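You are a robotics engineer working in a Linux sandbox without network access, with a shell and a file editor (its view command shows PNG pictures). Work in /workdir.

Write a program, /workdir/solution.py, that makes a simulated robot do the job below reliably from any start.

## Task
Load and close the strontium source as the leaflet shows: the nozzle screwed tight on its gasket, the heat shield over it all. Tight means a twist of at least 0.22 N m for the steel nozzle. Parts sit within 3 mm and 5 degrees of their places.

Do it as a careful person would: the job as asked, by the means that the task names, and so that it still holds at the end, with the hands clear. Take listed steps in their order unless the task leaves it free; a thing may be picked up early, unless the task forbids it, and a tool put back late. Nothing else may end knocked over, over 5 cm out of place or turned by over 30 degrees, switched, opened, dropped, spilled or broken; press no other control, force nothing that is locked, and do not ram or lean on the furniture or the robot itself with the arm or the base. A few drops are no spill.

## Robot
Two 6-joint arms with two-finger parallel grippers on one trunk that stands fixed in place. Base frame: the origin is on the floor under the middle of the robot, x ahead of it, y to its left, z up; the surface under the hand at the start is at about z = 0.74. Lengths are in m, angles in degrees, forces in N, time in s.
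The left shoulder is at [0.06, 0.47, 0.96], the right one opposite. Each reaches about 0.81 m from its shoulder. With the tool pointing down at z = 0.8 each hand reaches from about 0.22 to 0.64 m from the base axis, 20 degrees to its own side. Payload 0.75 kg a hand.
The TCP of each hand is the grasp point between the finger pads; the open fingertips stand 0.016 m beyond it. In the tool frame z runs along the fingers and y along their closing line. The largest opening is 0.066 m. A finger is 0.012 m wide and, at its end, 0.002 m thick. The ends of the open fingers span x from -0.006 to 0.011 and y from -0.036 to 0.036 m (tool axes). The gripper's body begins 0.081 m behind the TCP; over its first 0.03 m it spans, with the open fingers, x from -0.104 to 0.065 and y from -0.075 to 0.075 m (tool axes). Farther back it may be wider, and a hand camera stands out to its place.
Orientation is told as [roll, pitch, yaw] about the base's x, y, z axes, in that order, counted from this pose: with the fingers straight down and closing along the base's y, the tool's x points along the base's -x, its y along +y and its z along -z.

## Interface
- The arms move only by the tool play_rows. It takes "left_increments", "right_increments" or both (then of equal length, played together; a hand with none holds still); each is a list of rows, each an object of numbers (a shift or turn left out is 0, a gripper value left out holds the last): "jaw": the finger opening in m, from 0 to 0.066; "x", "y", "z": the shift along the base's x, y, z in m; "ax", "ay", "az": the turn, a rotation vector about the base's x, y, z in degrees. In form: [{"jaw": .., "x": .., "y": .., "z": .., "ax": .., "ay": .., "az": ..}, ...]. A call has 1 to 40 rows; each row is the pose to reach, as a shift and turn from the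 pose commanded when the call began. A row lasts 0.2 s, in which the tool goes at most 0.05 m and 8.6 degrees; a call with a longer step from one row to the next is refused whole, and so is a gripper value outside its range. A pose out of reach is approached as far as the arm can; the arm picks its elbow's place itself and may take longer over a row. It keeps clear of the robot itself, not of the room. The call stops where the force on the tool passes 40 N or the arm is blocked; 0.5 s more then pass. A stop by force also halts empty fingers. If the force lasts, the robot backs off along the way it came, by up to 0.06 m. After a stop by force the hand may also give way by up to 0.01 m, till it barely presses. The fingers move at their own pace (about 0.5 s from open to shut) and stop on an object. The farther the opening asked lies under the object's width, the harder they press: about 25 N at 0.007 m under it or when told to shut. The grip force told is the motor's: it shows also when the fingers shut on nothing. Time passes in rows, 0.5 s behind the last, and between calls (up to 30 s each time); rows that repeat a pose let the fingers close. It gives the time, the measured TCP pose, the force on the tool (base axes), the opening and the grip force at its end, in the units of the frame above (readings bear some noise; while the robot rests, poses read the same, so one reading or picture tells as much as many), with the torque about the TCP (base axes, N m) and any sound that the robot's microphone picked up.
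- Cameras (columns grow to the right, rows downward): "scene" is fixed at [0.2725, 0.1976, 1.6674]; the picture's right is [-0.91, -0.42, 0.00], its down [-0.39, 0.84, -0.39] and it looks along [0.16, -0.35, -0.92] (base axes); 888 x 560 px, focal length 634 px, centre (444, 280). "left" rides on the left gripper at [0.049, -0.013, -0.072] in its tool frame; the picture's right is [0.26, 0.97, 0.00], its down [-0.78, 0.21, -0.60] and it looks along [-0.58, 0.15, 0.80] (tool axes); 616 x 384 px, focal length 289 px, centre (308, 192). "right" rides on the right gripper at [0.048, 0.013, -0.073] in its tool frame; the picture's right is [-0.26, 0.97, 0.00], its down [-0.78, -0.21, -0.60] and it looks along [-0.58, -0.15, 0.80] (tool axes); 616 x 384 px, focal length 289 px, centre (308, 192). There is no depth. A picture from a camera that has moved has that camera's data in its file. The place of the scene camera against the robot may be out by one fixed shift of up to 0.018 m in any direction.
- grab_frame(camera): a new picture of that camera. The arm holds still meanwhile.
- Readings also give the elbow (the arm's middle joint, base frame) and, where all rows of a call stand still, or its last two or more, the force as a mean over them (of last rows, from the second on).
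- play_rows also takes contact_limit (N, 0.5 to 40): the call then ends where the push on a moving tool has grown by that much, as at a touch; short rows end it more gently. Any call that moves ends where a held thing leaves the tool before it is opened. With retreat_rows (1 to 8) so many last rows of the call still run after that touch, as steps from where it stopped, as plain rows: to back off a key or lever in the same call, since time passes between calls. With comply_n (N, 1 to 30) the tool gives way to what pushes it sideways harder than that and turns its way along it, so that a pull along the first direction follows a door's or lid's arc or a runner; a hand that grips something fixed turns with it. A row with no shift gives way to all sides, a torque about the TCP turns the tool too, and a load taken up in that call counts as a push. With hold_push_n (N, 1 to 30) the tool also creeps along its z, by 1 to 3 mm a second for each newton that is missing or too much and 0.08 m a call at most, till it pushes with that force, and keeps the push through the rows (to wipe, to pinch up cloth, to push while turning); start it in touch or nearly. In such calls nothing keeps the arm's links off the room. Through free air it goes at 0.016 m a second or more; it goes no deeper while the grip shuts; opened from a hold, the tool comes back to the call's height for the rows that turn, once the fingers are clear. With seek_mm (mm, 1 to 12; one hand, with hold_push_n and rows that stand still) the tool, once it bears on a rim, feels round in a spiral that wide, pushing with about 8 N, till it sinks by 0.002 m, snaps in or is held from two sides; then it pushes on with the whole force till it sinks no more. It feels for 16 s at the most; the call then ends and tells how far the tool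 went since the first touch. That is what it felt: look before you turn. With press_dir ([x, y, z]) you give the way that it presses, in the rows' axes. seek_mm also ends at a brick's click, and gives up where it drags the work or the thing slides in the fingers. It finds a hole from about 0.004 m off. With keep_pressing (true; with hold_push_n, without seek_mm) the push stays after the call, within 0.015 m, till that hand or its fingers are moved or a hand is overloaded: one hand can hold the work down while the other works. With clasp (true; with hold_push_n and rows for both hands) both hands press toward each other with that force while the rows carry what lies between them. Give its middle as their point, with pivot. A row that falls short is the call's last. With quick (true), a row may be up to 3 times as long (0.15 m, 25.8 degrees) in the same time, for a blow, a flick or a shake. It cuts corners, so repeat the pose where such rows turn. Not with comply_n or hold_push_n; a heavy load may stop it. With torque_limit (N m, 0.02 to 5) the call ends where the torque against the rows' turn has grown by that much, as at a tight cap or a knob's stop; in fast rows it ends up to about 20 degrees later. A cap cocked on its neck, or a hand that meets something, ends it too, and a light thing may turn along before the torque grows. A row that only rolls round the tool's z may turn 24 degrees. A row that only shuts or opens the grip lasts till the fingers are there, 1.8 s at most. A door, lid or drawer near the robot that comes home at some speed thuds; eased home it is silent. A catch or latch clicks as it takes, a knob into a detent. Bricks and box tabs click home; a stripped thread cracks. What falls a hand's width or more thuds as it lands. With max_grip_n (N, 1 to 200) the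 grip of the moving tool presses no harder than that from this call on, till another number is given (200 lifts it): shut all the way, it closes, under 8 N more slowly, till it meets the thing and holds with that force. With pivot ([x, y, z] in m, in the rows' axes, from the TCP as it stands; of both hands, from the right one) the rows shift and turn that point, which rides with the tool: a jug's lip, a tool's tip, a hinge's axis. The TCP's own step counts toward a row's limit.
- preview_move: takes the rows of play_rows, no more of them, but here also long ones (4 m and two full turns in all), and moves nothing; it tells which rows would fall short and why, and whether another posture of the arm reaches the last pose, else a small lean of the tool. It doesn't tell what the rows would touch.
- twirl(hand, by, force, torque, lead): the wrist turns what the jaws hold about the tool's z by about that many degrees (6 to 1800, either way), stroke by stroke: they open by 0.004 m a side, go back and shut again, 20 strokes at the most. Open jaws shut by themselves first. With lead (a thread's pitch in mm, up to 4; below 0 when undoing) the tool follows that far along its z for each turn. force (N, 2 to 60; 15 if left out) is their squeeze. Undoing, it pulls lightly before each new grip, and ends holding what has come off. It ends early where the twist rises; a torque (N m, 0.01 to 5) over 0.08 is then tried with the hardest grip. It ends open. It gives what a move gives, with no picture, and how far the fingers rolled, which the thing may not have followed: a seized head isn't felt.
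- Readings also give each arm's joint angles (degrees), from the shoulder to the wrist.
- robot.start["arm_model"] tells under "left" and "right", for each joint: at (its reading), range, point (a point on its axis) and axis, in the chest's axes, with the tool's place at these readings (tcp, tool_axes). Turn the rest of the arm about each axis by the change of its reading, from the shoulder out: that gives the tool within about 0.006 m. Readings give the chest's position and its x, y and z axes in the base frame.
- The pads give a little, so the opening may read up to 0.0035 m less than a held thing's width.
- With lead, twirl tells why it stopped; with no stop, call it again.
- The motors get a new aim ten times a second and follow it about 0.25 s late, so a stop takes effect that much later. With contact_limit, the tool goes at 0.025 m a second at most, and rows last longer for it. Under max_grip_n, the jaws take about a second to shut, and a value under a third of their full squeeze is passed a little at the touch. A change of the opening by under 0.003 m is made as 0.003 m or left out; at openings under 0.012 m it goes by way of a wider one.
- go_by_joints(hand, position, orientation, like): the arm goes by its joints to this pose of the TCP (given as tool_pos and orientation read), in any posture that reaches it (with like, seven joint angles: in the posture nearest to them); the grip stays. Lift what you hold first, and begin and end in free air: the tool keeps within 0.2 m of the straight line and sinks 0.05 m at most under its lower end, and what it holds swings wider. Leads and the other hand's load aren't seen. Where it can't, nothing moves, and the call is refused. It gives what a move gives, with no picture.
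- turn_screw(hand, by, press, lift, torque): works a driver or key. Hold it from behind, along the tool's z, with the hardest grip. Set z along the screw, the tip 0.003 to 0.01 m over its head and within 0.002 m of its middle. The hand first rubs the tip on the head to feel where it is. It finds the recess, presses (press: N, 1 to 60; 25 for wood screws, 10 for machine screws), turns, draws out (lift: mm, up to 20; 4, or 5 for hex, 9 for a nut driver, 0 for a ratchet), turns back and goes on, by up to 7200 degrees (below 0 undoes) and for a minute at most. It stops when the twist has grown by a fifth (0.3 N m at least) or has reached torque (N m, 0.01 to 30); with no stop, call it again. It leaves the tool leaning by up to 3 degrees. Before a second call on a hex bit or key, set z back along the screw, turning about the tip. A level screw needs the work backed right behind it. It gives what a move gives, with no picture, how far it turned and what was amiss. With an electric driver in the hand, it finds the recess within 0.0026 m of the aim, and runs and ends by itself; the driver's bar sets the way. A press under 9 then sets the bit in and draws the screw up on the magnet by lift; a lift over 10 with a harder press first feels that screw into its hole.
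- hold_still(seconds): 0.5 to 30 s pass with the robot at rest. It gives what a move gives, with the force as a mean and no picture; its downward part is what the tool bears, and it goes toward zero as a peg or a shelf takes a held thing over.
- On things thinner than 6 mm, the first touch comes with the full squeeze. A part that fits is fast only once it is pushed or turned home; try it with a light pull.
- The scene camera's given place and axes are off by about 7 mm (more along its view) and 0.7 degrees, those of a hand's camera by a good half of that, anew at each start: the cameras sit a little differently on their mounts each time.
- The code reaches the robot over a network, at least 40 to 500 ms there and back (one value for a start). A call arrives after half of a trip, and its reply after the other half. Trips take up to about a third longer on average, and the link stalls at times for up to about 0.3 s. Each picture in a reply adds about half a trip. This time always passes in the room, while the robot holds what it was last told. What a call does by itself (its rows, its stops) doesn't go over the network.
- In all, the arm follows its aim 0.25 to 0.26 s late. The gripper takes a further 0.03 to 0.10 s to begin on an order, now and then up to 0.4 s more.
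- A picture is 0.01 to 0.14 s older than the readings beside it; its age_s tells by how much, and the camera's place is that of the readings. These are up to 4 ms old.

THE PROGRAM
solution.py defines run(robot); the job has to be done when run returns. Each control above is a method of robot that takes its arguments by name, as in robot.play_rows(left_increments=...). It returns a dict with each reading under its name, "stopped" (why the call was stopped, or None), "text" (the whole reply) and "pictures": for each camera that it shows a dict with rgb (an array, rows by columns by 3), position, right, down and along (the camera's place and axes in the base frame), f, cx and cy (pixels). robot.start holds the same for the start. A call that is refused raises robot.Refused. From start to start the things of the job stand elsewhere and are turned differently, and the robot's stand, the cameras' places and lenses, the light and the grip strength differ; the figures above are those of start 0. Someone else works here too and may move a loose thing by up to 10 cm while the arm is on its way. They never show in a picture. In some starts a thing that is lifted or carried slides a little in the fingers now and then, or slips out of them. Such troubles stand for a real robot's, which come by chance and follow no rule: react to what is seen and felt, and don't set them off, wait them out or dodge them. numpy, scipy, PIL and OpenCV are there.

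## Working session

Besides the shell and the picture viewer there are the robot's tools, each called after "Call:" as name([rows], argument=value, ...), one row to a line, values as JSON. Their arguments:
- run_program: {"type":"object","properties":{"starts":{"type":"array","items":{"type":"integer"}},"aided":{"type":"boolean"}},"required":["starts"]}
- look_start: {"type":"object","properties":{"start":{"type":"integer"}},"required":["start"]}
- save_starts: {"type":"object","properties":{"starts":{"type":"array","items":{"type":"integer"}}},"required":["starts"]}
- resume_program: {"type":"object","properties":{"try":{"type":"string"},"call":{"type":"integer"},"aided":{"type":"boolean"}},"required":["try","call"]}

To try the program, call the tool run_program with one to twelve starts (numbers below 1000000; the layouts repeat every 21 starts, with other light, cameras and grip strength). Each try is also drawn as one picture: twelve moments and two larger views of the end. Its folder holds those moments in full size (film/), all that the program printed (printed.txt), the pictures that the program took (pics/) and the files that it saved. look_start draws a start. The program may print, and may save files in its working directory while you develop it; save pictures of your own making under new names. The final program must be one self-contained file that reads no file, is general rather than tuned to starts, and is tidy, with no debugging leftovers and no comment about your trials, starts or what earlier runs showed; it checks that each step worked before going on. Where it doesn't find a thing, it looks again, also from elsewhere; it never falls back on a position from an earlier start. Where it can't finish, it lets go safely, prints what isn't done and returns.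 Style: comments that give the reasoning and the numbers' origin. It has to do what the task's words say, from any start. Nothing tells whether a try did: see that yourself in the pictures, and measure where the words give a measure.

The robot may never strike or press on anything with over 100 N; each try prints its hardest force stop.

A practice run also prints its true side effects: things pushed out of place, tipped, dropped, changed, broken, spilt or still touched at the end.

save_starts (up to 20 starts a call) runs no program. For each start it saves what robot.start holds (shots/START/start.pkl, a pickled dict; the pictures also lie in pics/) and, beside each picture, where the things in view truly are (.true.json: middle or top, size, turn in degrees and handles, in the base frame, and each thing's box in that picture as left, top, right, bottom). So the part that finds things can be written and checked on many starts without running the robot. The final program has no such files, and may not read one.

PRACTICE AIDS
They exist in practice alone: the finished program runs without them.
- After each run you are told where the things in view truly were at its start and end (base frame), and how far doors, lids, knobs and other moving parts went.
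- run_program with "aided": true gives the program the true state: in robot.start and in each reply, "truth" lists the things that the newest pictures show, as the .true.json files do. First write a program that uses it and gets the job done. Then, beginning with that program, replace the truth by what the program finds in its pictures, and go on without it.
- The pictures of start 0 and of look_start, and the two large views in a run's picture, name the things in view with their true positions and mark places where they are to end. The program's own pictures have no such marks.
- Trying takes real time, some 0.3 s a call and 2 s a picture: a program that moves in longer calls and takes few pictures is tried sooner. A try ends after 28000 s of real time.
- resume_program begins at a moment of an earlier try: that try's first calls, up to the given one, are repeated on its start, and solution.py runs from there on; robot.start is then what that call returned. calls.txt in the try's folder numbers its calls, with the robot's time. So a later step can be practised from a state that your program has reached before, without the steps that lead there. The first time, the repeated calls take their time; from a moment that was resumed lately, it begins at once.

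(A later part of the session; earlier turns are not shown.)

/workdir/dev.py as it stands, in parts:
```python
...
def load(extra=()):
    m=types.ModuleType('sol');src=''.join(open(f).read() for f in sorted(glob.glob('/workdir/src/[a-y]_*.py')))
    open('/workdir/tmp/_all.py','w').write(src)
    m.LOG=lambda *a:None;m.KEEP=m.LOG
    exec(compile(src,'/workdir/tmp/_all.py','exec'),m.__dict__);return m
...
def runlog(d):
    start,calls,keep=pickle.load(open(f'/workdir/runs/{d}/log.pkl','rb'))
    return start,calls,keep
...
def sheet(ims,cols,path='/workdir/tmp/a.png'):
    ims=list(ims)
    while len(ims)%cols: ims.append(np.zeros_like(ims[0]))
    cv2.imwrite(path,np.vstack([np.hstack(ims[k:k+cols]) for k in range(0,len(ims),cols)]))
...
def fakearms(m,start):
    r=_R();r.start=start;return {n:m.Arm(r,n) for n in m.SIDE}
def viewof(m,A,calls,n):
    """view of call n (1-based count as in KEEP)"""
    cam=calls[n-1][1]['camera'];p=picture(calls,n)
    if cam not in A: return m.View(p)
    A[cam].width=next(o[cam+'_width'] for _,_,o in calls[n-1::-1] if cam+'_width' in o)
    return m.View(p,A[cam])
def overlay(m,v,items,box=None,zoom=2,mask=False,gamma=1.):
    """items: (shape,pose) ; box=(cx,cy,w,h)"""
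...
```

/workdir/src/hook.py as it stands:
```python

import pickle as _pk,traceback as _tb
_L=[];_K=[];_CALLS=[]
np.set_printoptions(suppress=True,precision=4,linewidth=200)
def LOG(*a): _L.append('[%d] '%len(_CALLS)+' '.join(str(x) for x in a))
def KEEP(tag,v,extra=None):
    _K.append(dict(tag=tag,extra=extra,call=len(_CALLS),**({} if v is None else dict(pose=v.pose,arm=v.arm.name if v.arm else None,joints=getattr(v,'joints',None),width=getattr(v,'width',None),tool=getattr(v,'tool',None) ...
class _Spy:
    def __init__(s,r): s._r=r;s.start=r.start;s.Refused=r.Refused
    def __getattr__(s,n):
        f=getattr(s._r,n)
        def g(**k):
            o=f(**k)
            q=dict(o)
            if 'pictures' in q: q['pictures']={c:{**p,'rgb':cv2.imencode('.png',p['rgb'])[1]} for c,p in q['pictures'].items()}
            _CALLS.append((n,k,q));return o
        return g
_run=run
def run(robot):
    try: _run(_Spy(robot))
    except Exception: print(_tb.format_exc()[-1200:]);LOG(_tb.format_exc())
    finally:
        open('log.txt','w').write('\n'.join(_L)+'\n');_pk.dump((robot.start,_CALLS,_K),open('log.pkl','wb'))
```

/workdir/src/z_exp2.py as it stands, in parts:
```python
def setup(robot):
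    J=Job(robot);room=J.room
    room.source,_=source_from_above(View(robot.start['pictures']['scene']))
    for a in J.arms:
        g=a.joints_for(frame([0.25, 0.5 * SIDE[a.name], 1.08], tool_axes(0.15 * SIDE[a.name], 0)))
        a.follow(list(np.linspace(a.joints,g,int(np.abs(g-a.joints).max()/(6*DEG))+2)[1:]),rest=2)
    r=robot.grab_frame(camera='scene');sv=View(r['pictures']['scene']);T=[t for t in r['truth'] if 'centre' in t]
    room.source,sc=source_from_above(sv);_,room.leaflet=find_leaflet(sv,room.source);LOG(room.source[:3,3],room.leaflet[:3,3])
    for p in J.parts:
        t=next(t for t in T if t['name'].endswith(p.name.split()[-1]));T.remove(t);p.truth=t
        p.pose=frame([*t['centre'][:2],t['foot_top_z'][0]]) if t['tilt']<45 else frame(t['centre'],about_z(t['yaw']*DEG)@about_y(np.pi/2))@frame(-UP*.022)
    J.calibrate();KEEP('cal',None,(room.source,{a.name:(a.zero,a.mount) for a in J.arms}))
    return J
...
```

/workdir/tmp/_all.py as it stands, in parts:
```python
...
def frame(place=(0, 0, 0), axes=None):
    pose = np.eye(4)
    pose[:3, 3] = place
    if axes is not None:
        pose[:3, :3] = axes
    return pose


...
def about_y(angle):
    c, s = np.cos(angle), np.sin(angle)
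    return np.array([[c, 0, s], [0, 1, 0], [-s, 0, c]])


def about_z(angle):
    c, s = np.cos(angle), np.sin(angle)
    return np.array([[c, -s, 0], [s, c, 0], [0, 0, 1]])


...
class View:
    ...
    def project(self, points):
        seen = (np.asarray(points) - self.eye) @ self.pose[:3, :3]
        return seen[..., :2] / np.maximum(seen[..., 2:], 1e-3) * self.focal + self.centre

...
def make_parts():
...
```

View /workdir/tmp/a.png

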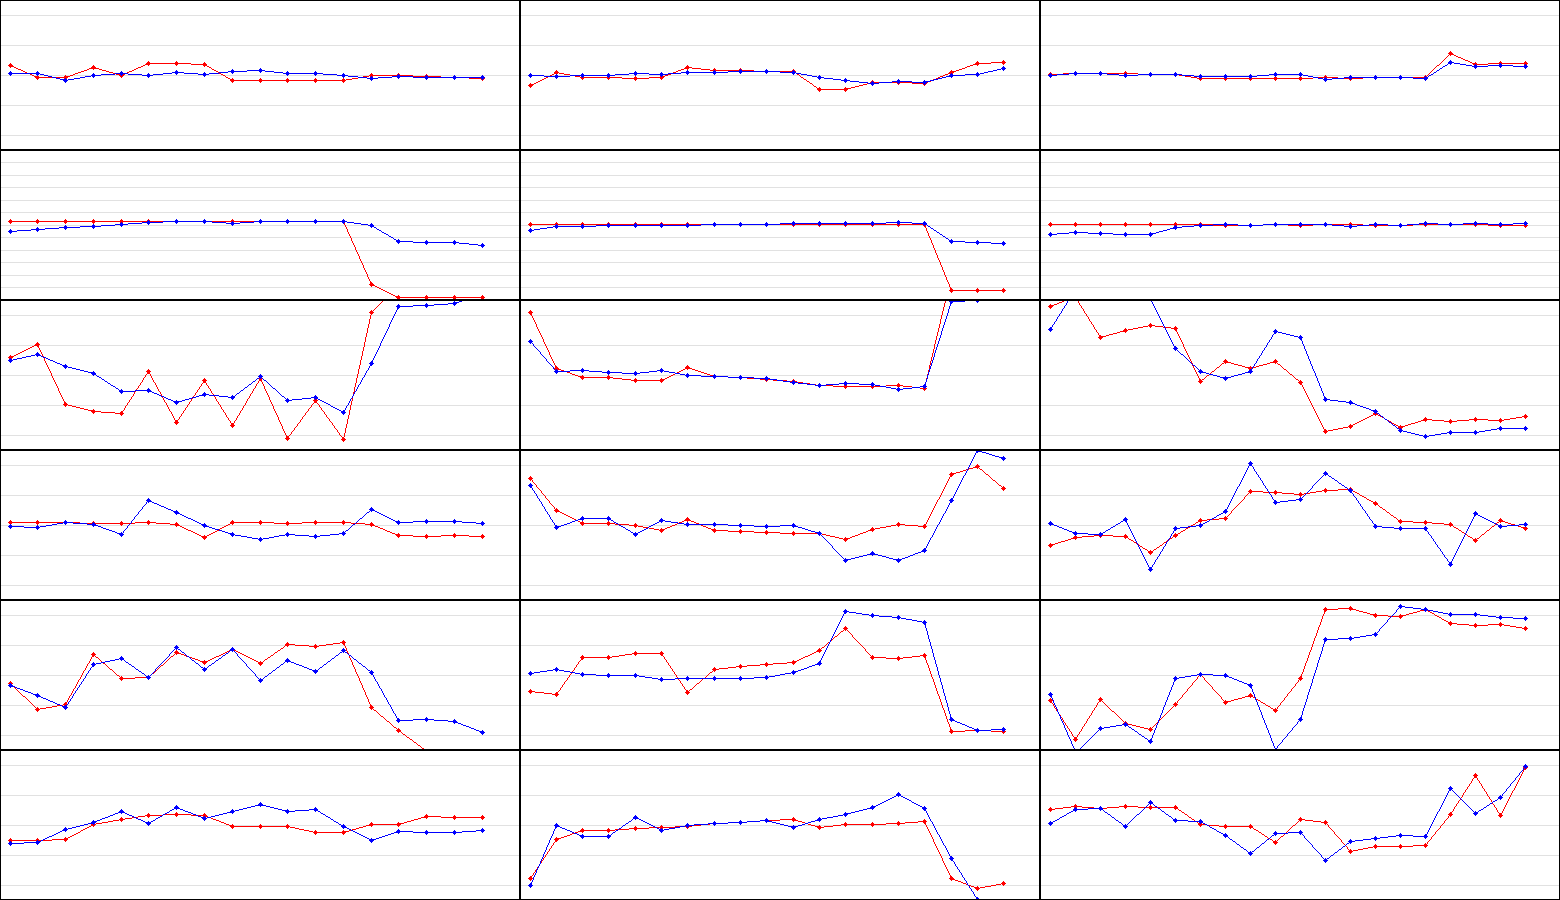

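```bash
cd /workdir && python3 - <<'E'
import sys; sys.path.insert(0,'/workdir')
from dev import *
np.set_printoptions(suppress=True,precision=2,linewidth=200,floatmode='fixed',sign=' ')
s,c,K=runlog('006_start18')
for i in list(range(60,76))+list(range(88,99)):
    n,k,o=c[i]
    if n!='play_rows':continue
    x=k['left_increments'][-1];print(i+1,np.array([x[a] for a in('x','y','z','ax','ay','az')])*([1e3]*3+[1]*3),o['left_tool_pos'],o['left_orientation'],np.delete(o['left_joint angles'],2).tolist(),o['left_wrist_force'])
E
sed -n 64,66p runs/006_start18/calls.txt | cut -c1-300
```

```text
61 [-1.08 -1.68 -0.77 -0.10 -0.17 -0.17] [0.5265, 0.1221, 0.8666] [-3.4, -26.3, -35.9] [35.5, 35.1, 79.7, 5.8, 39.1, -4.9] [3.3, -1.0, 4.4]
62 [ 4.11 -2.99  6.26 -0.55 -0.76 -0.01] [0.5272, 0.1206, 0.8671] [-3.2, -26.6, -36.3] [35.6, 35.2, 79.4, 5.6, 39.0, -5.1] [-10.0, 7.7, 0.9]
63 [-0.80  2.31 -0.59  0.47  0.53 -0.12] [0.5262, 0.1219, 0.8666] [-3.2, -26.0, -36.4] [35.5, 35.2, 79.3, 5.7, 39.7, -5.3] [-11.8, 8.2, -0.2]
64 [ 0.47 -1.72  0.81 -0.21 -0.38 -0.16] [0.5271, 0.1213, 0.8673] [-3.3, -26.1, -36.4] [35.5, 35.4, 79.0, 5.7, 39.7, -5.3] [-9.7, 7.2, 1.4]
66 [-1.84  3.74 -4.40  0.45  0.55  0.11] [0.5282, 0.1216, 0.8667] [-2.8, -26.3, -36.7] [35.5, 35.4, 79.1, 5.4, 39.4, -5.3] [3.7, -2.2, 3.6]
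67 [ 2.49 -1.97  4.73 -0.28 -0.33 -0.02] [0.5278, 0.1219, 0.867] [-2.9, -26.0, -36.8] [35.5, 35.4, 79.0, 5.3, 39.8, -5.3] [-11.0, 6.5, 0.1]
68 [-2.83  1.38 -4.10  0.15  0.54  0.10] [0.5277, 0.1211, 0.8666] [-3.2, -26.2, -36.4] [35.5, 35.4, 79.1, 5.8, 39.5, -5.4] [3.5, -3.4, 3.5]
69 [ 1.24 -3.72  4.36 -0.20 -0.50 -0.23] [0.5272, 0.1215, 0.8672] [-3.3, -26.0, -36.4] [35.5, 35.4, 78.9, 5.8, 40.0, -5.3] [-10.4, 6.7, -0.6]
70 [-2.72  2.03 -4.60  0.33  0.44  0.02] [0.527, 0.1218, 0.865] [-3.3, -26.1, -36.4] [35.5, 35.5, 79.3, 5.8, 39.4, -5.4] [3.5, -3.0, 3.1]
71 [ 3.43 -2.56  5.86 -0.41 -0.55 -0.02] [0.5277, 0.1208, 0.8674] [-3.3, -26.2, -36.4] [35.5, 35.4, 78.9, 5.8, 39.8, -5.3] [-9.8, 7.3, -1.1]
72 [-2.66  1.94 -4.05  0.33  0.53  0.10] [0.5279, 0.1207, 0.8671] [-3.3, -26.3, -36.4] [35.5, 35.5, 78.9, 5.8, 39.6, -5.3] [4.4, -2.5, 4.0]
73 [ 2.59 -1.89  4.03 -0.35 -0.48 -0.01] [0.5279, 0.1202, 0.8682] [-3.4, -26.2, -36.2] [35.5, 35.5, 78.7, 5.8, 39.8, -5.1] [-5.8, 4.0, 1.2]
74 [-2.63  3.07 14.05 -0.82 -1.26  0.04] [0.5258, 0.1224, 0.8653] [-3.1, -25.9, -36.3] [35.5, 35.2, 79.6, 5.4, 39.5, -4.9] [12.0, -8.1, -1.7]
75 [-0.77  0.17  2.49 -0.35 -0.21  0.11] [0.5246, 0.1232, 0.867] [-3.2, -26.4, -36.2] [35.5, 34.6, 80.5, 5.6, 38.7, -5.1] [10.3, -8.2, -2.2]
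76 [ 0.37 -0.43 -0.08 -0.10 -0.24 -0.10] [0.5245, 0.1232, 0.8672] [-3.2, -26.4, -36.2] [35.5, 34.6, 80.5, 5.6, 38.7, -5.1] [11.3, -7.9, -2.3]
90 [ 0.93  0.17 -0.56 -0.23 -0.17 -0.30] [0.5245, 0.1259, 0.8594] [-1.4, -37.8, -6.3] [43.5, 34.2, 87.4, -40.5, 32.6, 66.4] [-5.6, 3.9, 1.0]
91 [-0.25  0.21  0.39  0.12  0.12  0.21] [0.5246, 0.1259, 0.8594] [-1.4, -37.8, -6.3] [43.5, 34.2, 87.4, -40.5, 32.6, 66.4] [-4.7, 4.1, 1.9]
92 [ 0.01 -0.04  0.11  0.01  0.00  0.01] [0.5247, 0.1259, 0.8594] [-1.4, -37.8, -6.3] [43.5, 34.3, 87.4, -40.5, 32.7, 66.4] [-4.4, 4.2, 1.5]
93 [ 0.01 -0.04  0.11  0.01  0.00  0.01] [0.5248, 0.1259, 0.8594] [-1.4, -37.8, -6.3] [43.5, 34.3, 87.3, -40.5, 32.7, 66.4] [-5.0, 3.9, 1.3]
94 [ 0.01 -0.04  0.11  0.01  0.00  0.01] [0.5249, 0.1259, 0.8594] [-1.4, -37.8, -6.2] [43.5, 34.3, 87.3, -40.5, 32.7, 66.4] [-3.7, 3.0, 1.0]
95 [-1.69 -2.07  0.26  0.03  0.02 -0.10] [0.5242, 0.1254, 0.8593] [-1.3, -37.7, -6.3] [43.6, 34.3, 87.3, -40.5, 32.8, 66.4] [-1.3, 3.5, 1.3]
96 [-0.36  1.02 -0.31  0.22  0.17  0.22] [0.5225, 0.1277, 0.8579] [-0.8, -37.1, -6.0] [43.6, 34.3, 87.3, -40.0, 33.8, 66.3] [-7.1, 7.1, 0.1]
97 [ 1.32 -0.53  0.62 -0.26 -0.27 -0.24] [0.5225, 0.1271, 0.8582] [-0.7, -37.2, -6.3] [43.6, 34.3, 87.2, -40.0, 33.6, 66.1] [-6.1, 4.8, 1.3]
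98 [ 0.11  0.07  0.04  0.06 -0.05 -0.07] [0.5228, 0.1269, 0.8584] [-0.7, -37.2, -6.4] [43.6, 34.3, 87.2, -40.0, 33.6, 66.0] [-6.2, 5.4, 1.4]
99 [ 0.02 -0.05  0.16  0.01  0.01  0.01] [0.5229, 0.1268, 0.8586] [-0.8, -37.3, -6.3] [43.6, 34.3, 87.1, -40.0, 33.6, 66.0] [-5.8, 5.2, 1.3]
64 178.7 s play_rows
65 178.8 s grab_frame
66 179.8 s play_rows
```

```bash
cd /workdir && cat > tmp/close.py <<'E'
import sys,time; sys.path.insert(0,'/workdir')
from dev import *
m=load();np.set_printoptions(suppress=True,precision=2,linewidth=200)
MM,DEG,UP=m.MM,m.DEG,m.UP
def opened(d):
    s,c,K=runlog(d);A=fakearms(m,s);S,cal=next(k['extra'] for k in K if k['tag']=='cal')
    for h,a in A.items(): a.zero,a.mount=cal[h]
    return s,c,K,A,S
def truthpose(t): return m.frame([*t['centre'][:2],t['foot_top_z'][0]]) if t['tilt']<45 else m.frame(t['centre'],m.about_z(t['yaw']*DEG)@m.about_y(np.pi/2))@m.frame(-UP*.022)
if __name__=='__main__':
    s,c,K,A,S=opened('006_start18');P={p.name:p for p in m.make_parts()};ims=[]
    for k in K:
        if k['tag'] in P:
            v=viewof(m,A,c,k['call']);t=k['extra'];p=v.project(np.array(t['centre']));w=132 if k['tag']!='shield' else 198
            z=overlay(m,v,[],(p[0],p[1],w,w),264/w,True,.8);cv2.putText(z,str(k['call']),(3,14),0,.5,(0,0,255));ims.append(z[:264,:264])
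    sheet(ims,7)
E
python3 tmp/close.py
```

```text
(no output)
```

View /workdir/tmp/a.png

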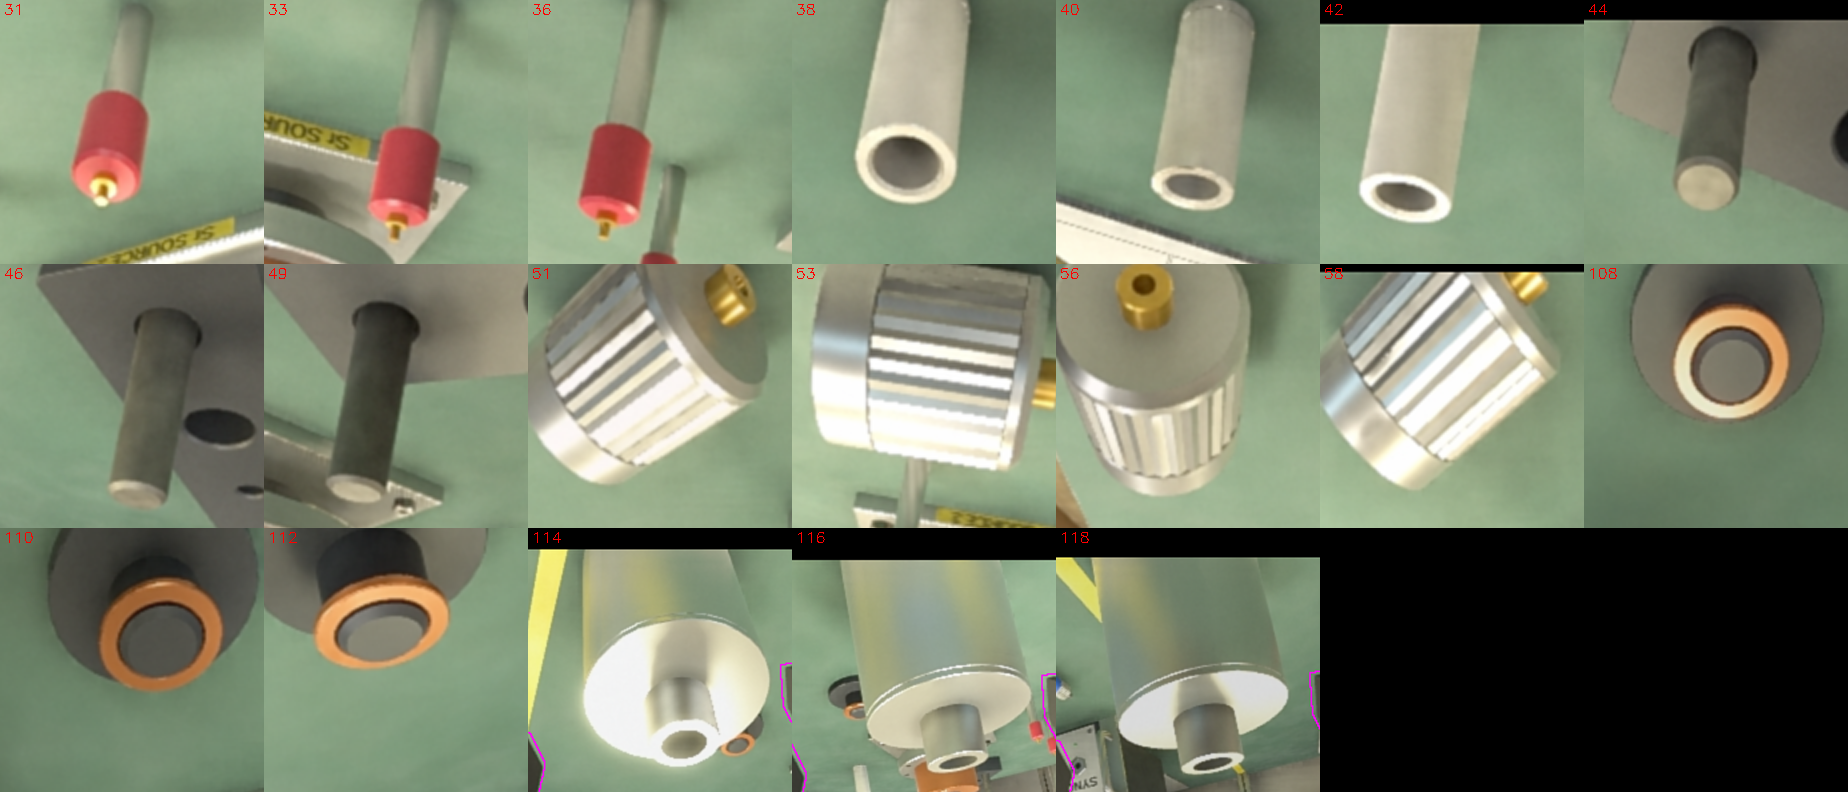

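```bash
cd /workdir; ls; wc -l src/*.py; cat build.sh; cat src/a_geom.py
```

```text
__pycache__
build.sh
dev.py
fake.py
lib0.py
pics
runs
shots
solution.py
src
start0
tmp
  148 src/a_geom.py
  178 src/b_arm.py
  338 src/c_vision.py
   43 src/d_calib.py
  183 src/e_parts.py
  126 src/f_room.py
   52 src/g_job.py
   23 src/hook.py
   54 src/z_exp1.py
   35 src/z_exp2.py
 1180 total
#!/bin/sh
cd /workdir; cat src/[a-y]_*.py src/$1.py src/hook.py > solution.py; python3 -c "import ast;ast.parse(open('solution.py').read())"
import copy
import functools
import itertools

import cv2
import numpy as np
from scipy.ndimage import map_coordinates
from scipy.optimize import least_squares
from scipy.spatial.transform import Rotation

MM = 0.001
DEG = np.pi / 180
UP = np.array([0.0, 0.0, 1.0])
TABLE = 0.74


class Trouble(Exception):
    """A step cannot be done; the text says why."""


# ---------------------------------------------------------------- geometry
# Poses are 4 x 4 matrices, lengths are in m and angles in radians.

def frame(place=(0, 0, 0), axes=None):
    pose = np.eye(4)
    pose[:3, 3] = place
    if axes is not None:
        pose[:3, :3] = axes
    return pose


def turn(vector):
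    return cv2.Rodrigues(np.asarray(vector, float))[0]


def turn_of(axes):
    return Rotation.from_matrix(axes).as_rotvec()


def about_x(angle):
    c, s = np.cos(angle), np.sin(angle)
    return np.array([[1, 0, 0], [0, c, -s], [0, s, c]])


def about_y(angle):
    c, s = np.cos(angle), np.sin(angle)
    return np.array([[c, 0, s], [0, 1, 0], [-s, 0, c]])


def about_z(angle):
    c, s = np.cos(angle), np.sin(angle)
    return np.array([[c, -s, 0], [s, c, 0], [0, 0, 1]])


def invert(pose):
    return frame(-pose[:3, :3].T @ pose[:3, 3], pose[:3, :3].T)


def carry(pose, points):
    return np.asarray(points) @ pose[:3, :3].T + pose[:3, 3]


def shifted(pose, by):
    return frame(pose[:3, 3] + by, pose[:3, :3])


def nudged(pose, step):
    """The pose shifted by step[:3] and turned about its own origin by step[3:], in base axes."""
    return frame(pose[:3, 3] + step[:3], turn(step[3:6]) @ pose[:3, :3])


def gap(start, end):
    """The step that nudges start into end."""
    return np.r_[end[:3, 3] - start[:3, 3], turn_of(end[:3, :3] @ start[:3, :3].T)]


def norm(vector):
    return np.linalg.norm(vector, axis=-1)


def unit(vector):
    return vector / np.maximum(norm(vector), 1e-12)[..., None]


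def wrap(angle):
    return (angle + np.pi) % (2 * np.pi) - np.pi


def level(azimuth):
    return np.array([np.cos(azimuth), np.sin(azimuth), 0.0])


def bearing(vector):
    return np.arctan2(vector[1], vector[0])


# -------------------------------------------------------------- kinematics
# Link lengths, shoulder places and ranges are those of robot.start["arm_model"]. Six joints move:
# waist, shoulder, elbow, forearm roll, wrist pitch, wrist roll. The left arm reads its waist and its
# rolls with the opposite sign; here both arms count them alike.

SIDE = {"left": 1, "right": -1}
SHOULDER = {name: np.array([0.06, 0.47 * side, 0.96]) for name, side in SIDE.items()}
UPPER_ARM, CRANK = np.hypot(0.06, 0.3), np.arctan2(0.06, 0.3)
FOREARM, HAND = 0.3, 0.1997
DOWN = np.diag([-1.0, 1.0, -1.0])
FLANGE = np.array([[0.0, 0, 1], [0, 1, 0], [-1, 0, 0]])


def tool_axes(azimuth, lean):
    """Fingers closing level, tips leaning from straight down toward the azimuth."""
    return about_z(azimuth) @ about_y(-lean) @ DOWN


def elbow_of(name, joints):
    return SHOULDER[name] + about_z(joints[0]) @ about_y(joints[1] + CRANK)[:, 2] * UPPER_ARM


def forward(name, joints):
    forearm = about_z(joints[0]) @ about_y(joints[1] + joints[2] - np.pi / 2)
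    axes = forearm @ about_x(joints[3]) @ about_y(joints[4]) @ about_x(joints[5]) @ FLANGE
    return frame(elbow_of(name, joints) + forearm[:, 0] * FOREARM + axes[:, 2] * HAND, axes)


def inverse(name, pose):
    """Joints for a tool pose (elbow up, wrist bent down); out of reach, those of the stretched arm."""
    wrist = pose[:3, 3] - pose[:3, 2] * HAND - SHOULDER[name]
    span = min(norm(wrist), UPPER_ARM + FOREARM - 1e-6)
    rise = np.arccos((UPPER_ARM ** 2 + span ** 2 - FOREARM ** 2) / (2 * UPPER_ARM * span))
    bend = np.arccos((UPPER_ARM ** 2 + FOREARM ** 2 - span ** 2) / (2 * UPPER_ARM * FOREARM))
    waist = bearing(wrist)
    shoulder = np.arctan2(norm(wrist[:2]), wrist[2]) - rise - CRANK
    elbow = np.pi - bend + CRANK
    rest = (about_z(waist) @ about_y(shoulder + elbow - np.pi / 2)).T @ pose[:3, :3] @ FLANGE.T
    return np.array([waist, shoulder, elbow, np.arctan2(rest[1, 0], -rest[2, 0]),
                     np.arccos(np.clip(rest[0, 0], -1, 1)), np.arctan2(rest[0, 1], rest[0, 2])])


def jacobian(name, joints):
    here = forward(name, joints)
    return np.array([gap(here, forward(name, joints + step)) for step in np.eye(6) * 1e-5]).T / 1e-5


def ease(joints):
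    """How far (radians) a posture is from the ends of the ranges, a straight elbow and a straight wrist."""
    low = np.array([-120, -60, 27, -150, 14, -168]) * DEG
    high = np.array([120, 67, 160, 150, 120, 168]) * DEG
    return min((joints - low).min(), (high - joints).min())
```

```bash
cd /workdir; cat src/b_arm.py; cat src/d_calib.py
```

```text
# ------------------------------------------------------------------ motion

OPEN = 0.066


class Friction:
    """A Kalman filter for how far each joint's aim must lead the joint to move it.

    Friction holds a joint until its aim leaves a dead band. The state is the shift and turn between the
    commanded pose and this program's idea of it (6), the bands' middles (6) and their half widths (6).
    The starting values are typical ones from stepping the joints to and fro; every move refines them.
    """

    def __init__(self, name):
        self.name = name
        self.state = np.r_[0, 0, 5 * MM, 0, 0, 0, np.array([0, -1.1, -0.2, 0, -0.1, 0]) * DEG,
                           np.array([0.15, 1.3, 0.45, 0.2, 0.25, 0.2]) * DEG]
        self.doubt = np.diag(np.r_[[4 * MM] * 3, [0.8 * DEG] * 3, np.array([0.1, 0.6, 0.5, 0.2, 0.3, 0.1]) * DEG,
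                                   np.array([0.1, 0.3, 0.2, 0.15, 0.15, 0.15]) * DEG] ** 2)

    def slope(self, joints, way):
        spin = np.eye(6)
        spin[3:, 3:] = forward(self.name, joints)[:3, :3]
        return np.hstack([-np.linalg.solve(jacobian(self.name, joints), spin), np.eye(6), np.diag(way)])

    def lead(self, joints, way):
        """The lead at which the joints go this way (+1 or -1 each)."""
        return self.slope(joints, way) @ self.state

    def unsettle(self, amount):
        """Sag and friction change with posture and load; amount 1 stands for a wholly new posture."""
        drift = np.r_[np.zeros(6), 0.15, 0.7, 0.7, 0.2, 0.35, 0.15, 0.04, 0.2, 0.12, 0.05, 0.06, 0.04] * DEG
        self.doubt += np.diag(drift ** 2) * min(amount, 1)

    def lose_aim(self):
        self.state[:6] = 0
        self.doubt[:6], self.doubt[:, :6] = 0, 0
        self.doubt[:6, :6] = np.diag([8 * MM] * 3 + [1.5 * DEG] * 3) ** 2

    def learn(self, joints, way, lead, noise):
        """Joints that have just moved freely rest at the edge of their bands."""
        moved = way != 0
        slope = self.slope(joints, way)[moved]
        gain = self.doubt @ slope.T @ np.linalg.inv(slope @ self.doubt @ slope.T + np.diag(noise[moved] ** 2))
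        self.state += gain @ (lead[moved] - slope @ self.state)
        self.doubt -= gain @ slope @ self.doubt


class Arm:
    """One arm: its readings, its calibration and moves that allow for the joints' friction."""

    def __init__(self, robot, name):
        self.robot, self.name = robot, name
        self.zero = np.zeros(6)                  # true joint angle minus its reading
        self.friction = Friction(name)
        self.take(robot.start)
        self.aim = forward(name, self.joints)    # the pose last commanded, which rows count from
        self.jaw = self.width
        self.given_mount = invert(self.aim) @ View(robot.start["pictures"][name]).pose
        self.mount = self.given_mount            # the camera in the tool frame

    def take(self, reply):
        """Keep this arm's readings. The joints are worked out from the tool's pose, which has more digits."""
        name = self.name
        axes = Rotation.from_euler("xyz", reply[name + "_orientation"], degrees=True).as_matrix() @ DOWN
        self.joints = inverse(name, frame(reply[name + "_tool_pos"], axes))
        self.force = np.array(reply[name + "_wrist_force"])
        self.torque = np.array(reply[name + "_wrist_torque"])
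        self.width = reply[name + "_width"]
        self.squeeze = reply[name + "_finger_force"]
        self.reply = reply

    @property
    def pose(self):
        """Where the tool truly is."""
        return self.pose_at(self.joints)

    @property
    def lead(self):
        """How far each joint's aim is ahead of its reading."""
        return wrap(inverse(self.name, self.aim) - self.joints)

    def pose_at(self, joints):
        return forward(self.name, joints + self.zero)

    def joints_for(self, pose):
        return inverse(self.name, pose) - self.zero

    def play(self, aims, jaw=None, **options):
        """Command these joint aims, a row each; steps too long for a row are cut up. Tells why it stopped."""
        poses, last = [], inverse(self.name, self.aim)
        for aim in aims:
            count = 1
            while True:
                part = [forward(self.name, last + (aim - last) * (k + 1) / count) for k in range(count)]
                steps = np.array([gap(a, b) for a, b in zip([poses[-1] if poses else self.aim] + part, part)])
                if norm(steps[:, :3]).max() < 0.048 and norm(steps[:, 3:]).max() < 8.3 * DEG:
                    break
                count += 1
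            poses += part
            last = aim
        if jaw is not None:
            self.jaw = float(np.clip(jaw, 0, OPEN))
        while poses:
            # A call takes 40 rows, and its rotation vectors must stay well under half a turn.
            steps = [gap(self.aim, pose) for pose in poses[:40]]
            count = next((k for k, step in enumerate(steps) if norm(step[3:]) > 150 * DEG), len(steps))
            rows = [dict(zip(("x", "y", "z", "ax", "ay", "az"), np.r_[step[:3], step[3:] / DEG].tolist()))
                    for step in steps[:count]]
            if jaw is not None:
                rows[0]["jaw"] = self.jaw
            self.take(self.robot.play_rows(**{self.name + "_increments": rows}, **options))
            if self.reply["stopped"]:
                self.aim = forward(self.name, self.joints)
                self.friction.lose_aim()
                return self.reply["stopped"]
            self.aim, poses = poses[count - 1], poses[count:]
        return None

    def follow(self, path, jaw=None, free=True, rest=1, **options):
        """Move through these joint readings. Each joint's aim leads it by its dead band, in the way it goes."""
        start, lead = self.joints, self.lead
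        aims, anchor, way, run = [], start.copy(), np.zeros(6), np.zeros(6)
        for joints in path:
            step = np.where(np.abs(joints - anchor) > 0.02 * DEG, joints - anchor, 0)
            run = np.where(step * way < 0, 0, run) + np.abs(step)
            way, anchor = np.where(step != 0, np.sign(step), way), anchor + step
            before, lead = lead, np.where(way != 0, self.friction.lead(joints, way), lead)
            if not aims and len(path) > 1 and np.abs(lead - before).max() > 0.5 * DEG:
                aims.append(start + lead)        # cross the bands first, so that all joints set off together
            aims.append(joints + lead)
        stopped = self.play(aims + aims[-1:] * rest, jaw, **options)
        self.friction.unsettle(np.abs(self.joints - start).max() / (40 * DEG))
        if free and not stopped:
            went = ((self.joints - start) * way > 0.1 * DEG) | (run > 1.5 * DEG)
            speed = np.abs(path[-1] - (path[-2] if len(path) > 1 else start))
            self.friction.learn(self.joints, way * went, self.lead, 0.04 * DEG + 0.03 * speed)
        return stopped

    def line(self, pose, step=0.02):
        """Joint readings along the straight way from here to a pose."""
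        start = self.pose
        way = gap(start, pose)
        count = int(max(1, np.ceil(norm(way[:3]) / step), np.ceil(norm(way[3:]) / (6 * DEG))))
        return [self.joints_for(nudged(start, way * (k + 1) / count)) for k in range(count)]

    def move(self, pose, step=0.02, **options):
        return self.follow(self.line(pose, step), **options)

    def settle(self, pose, point=(0, 0, 0), within=0.3 * MM, tries=5):
        """Bring a point of the tool to where this pose has it. Height and turn may stay a little off."""
        goal = carry(pose, point)
        for _ in range(tries):
            place = carry(self.pose, point)
            miss = np.r_[goal - place, gap(self.pose, pose)[3:]]
            LOG('      settle', (miss / ([MM] * 3 + [DEG] * 3)).round(2))
            if norm(miss[:2]) < within and abs(miss[2]) < 3 * within and norm(miss[3:]) < 1.0 * DEG:
                return
            slope = jacobian(self.name, self.joints + self.zero)
            slope[:3] += np.cross(slope[3:].T, place - self.pose[:3, 3]).T
            weight = 1 / np.array([0.1 * MM, 0.1 * MM, 0.3 * MM] + [0.3 * DEG] * 3)
            # The shoulder has by far the widest band, so it is left alone where the others can do the work.
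            for used in ([0, 2, 3, 4, 5], range(6)):
                step = np.zeros(6)
                step[used] = np.linalg.lstsq(slope[:, used] * weight[:, None], miss * weight, rcond=None)[0]
                if np.abs((slope @ step - miss) * weight).max() < 2:
                    break
            self.follow([self.joints + step])

    def set_jaw(self, jaw, rows=3, **options):
        return self.play([inverse(self.name, self.aim)] * rows, jaw, **options)

    def look(self):
        view = View(self.robot.grab_frame(camera=self.name)["pictures"][self.name], self)
        self.joints = view.joints.copy()         # the picture's readings are the newest
        return view


# ------------------------------------------------------------- calibration

# How far the joints may be from their readings (one sigma): the wrist's rolls are off the most.
ZERO_SPREAD = np.array([1.5, 1.0, 1.0, 3.0, 2.0, 4.0]) * DEG
MOUNT_SPREAD = np.array([4 * MM] * 3 + [0.25 * DEG] * 3)


class Calibration:
    """Finds the joints' offsets, the cameras' mounts and the source's pose from views of source and fingers."""

    def __init__(self, arms, source):
        self.arms, self.sights = arms, []
        self.source = source
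        self.values = np.r_[source[:3, 3], bearing(source[:3, 0]), np.zeros(24)]

    def add(self, view, fit, fingers=False):
        spin = np.kron(np.eye(2), view.pose[:3, :3].T)
        # The readings' rounding and the joints' creep add about 0.2 mm and 0.08 degrees to each view.
        spread = np.linalg.inv(spin @ fit.information @ spin.T + np.eye(6)) + np.diag([0.2 * MM] * 3 + [0.08 * DEG] * 3) ** 2
        self.sights.append((view.arm, None if fingers else view.joints, invert(view.pose) @ fit.pose,
                            np.linalg.cholesky(np.linalg.inv(spread)).T))

    def unpack(self, values):
        parts = {arm: values[4 + 12 * k:16 + 12 * k] for k, arm in enumerate(self.arms)}
        return frame(values[:3], about_z(values[3])), parts

    def misses(self, values):
        source, parts = self.unpack(values)
        from_tool = {arm: invert(nudged(arm.given_mount, part[6:])) for arm, part in parts.items()}
        rows = [part / np.r_[ZERO_SPREAD, MOUNT_SPREAD] for part in parts.values()]
        for arm, joints, seen, white in self.sights:
            in_tool = np.eye(4) if joints is None else invert(forward(arm.name, joints + parts[arm][:6])) @ source
            rows.append(white @ gap(seen, from_tool[arm] @ in_tool))
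        return np.r_[np.concatenate(rows), (values[2] - BODY_TOP) / (1.5 * MM)]

    def solve(self):
        self.values = least_squares(self.misses, self.values, loss="soft_l1", f_scale=2.0, x_scale="jac",
                                    max_nfev=10).x
        self.source, parts = self.unpack(self.values)
        for arm, part in parts.items():
            arm.zero, arm.mount = part[:6], nudged(arm.given_mount, part[6:])
```

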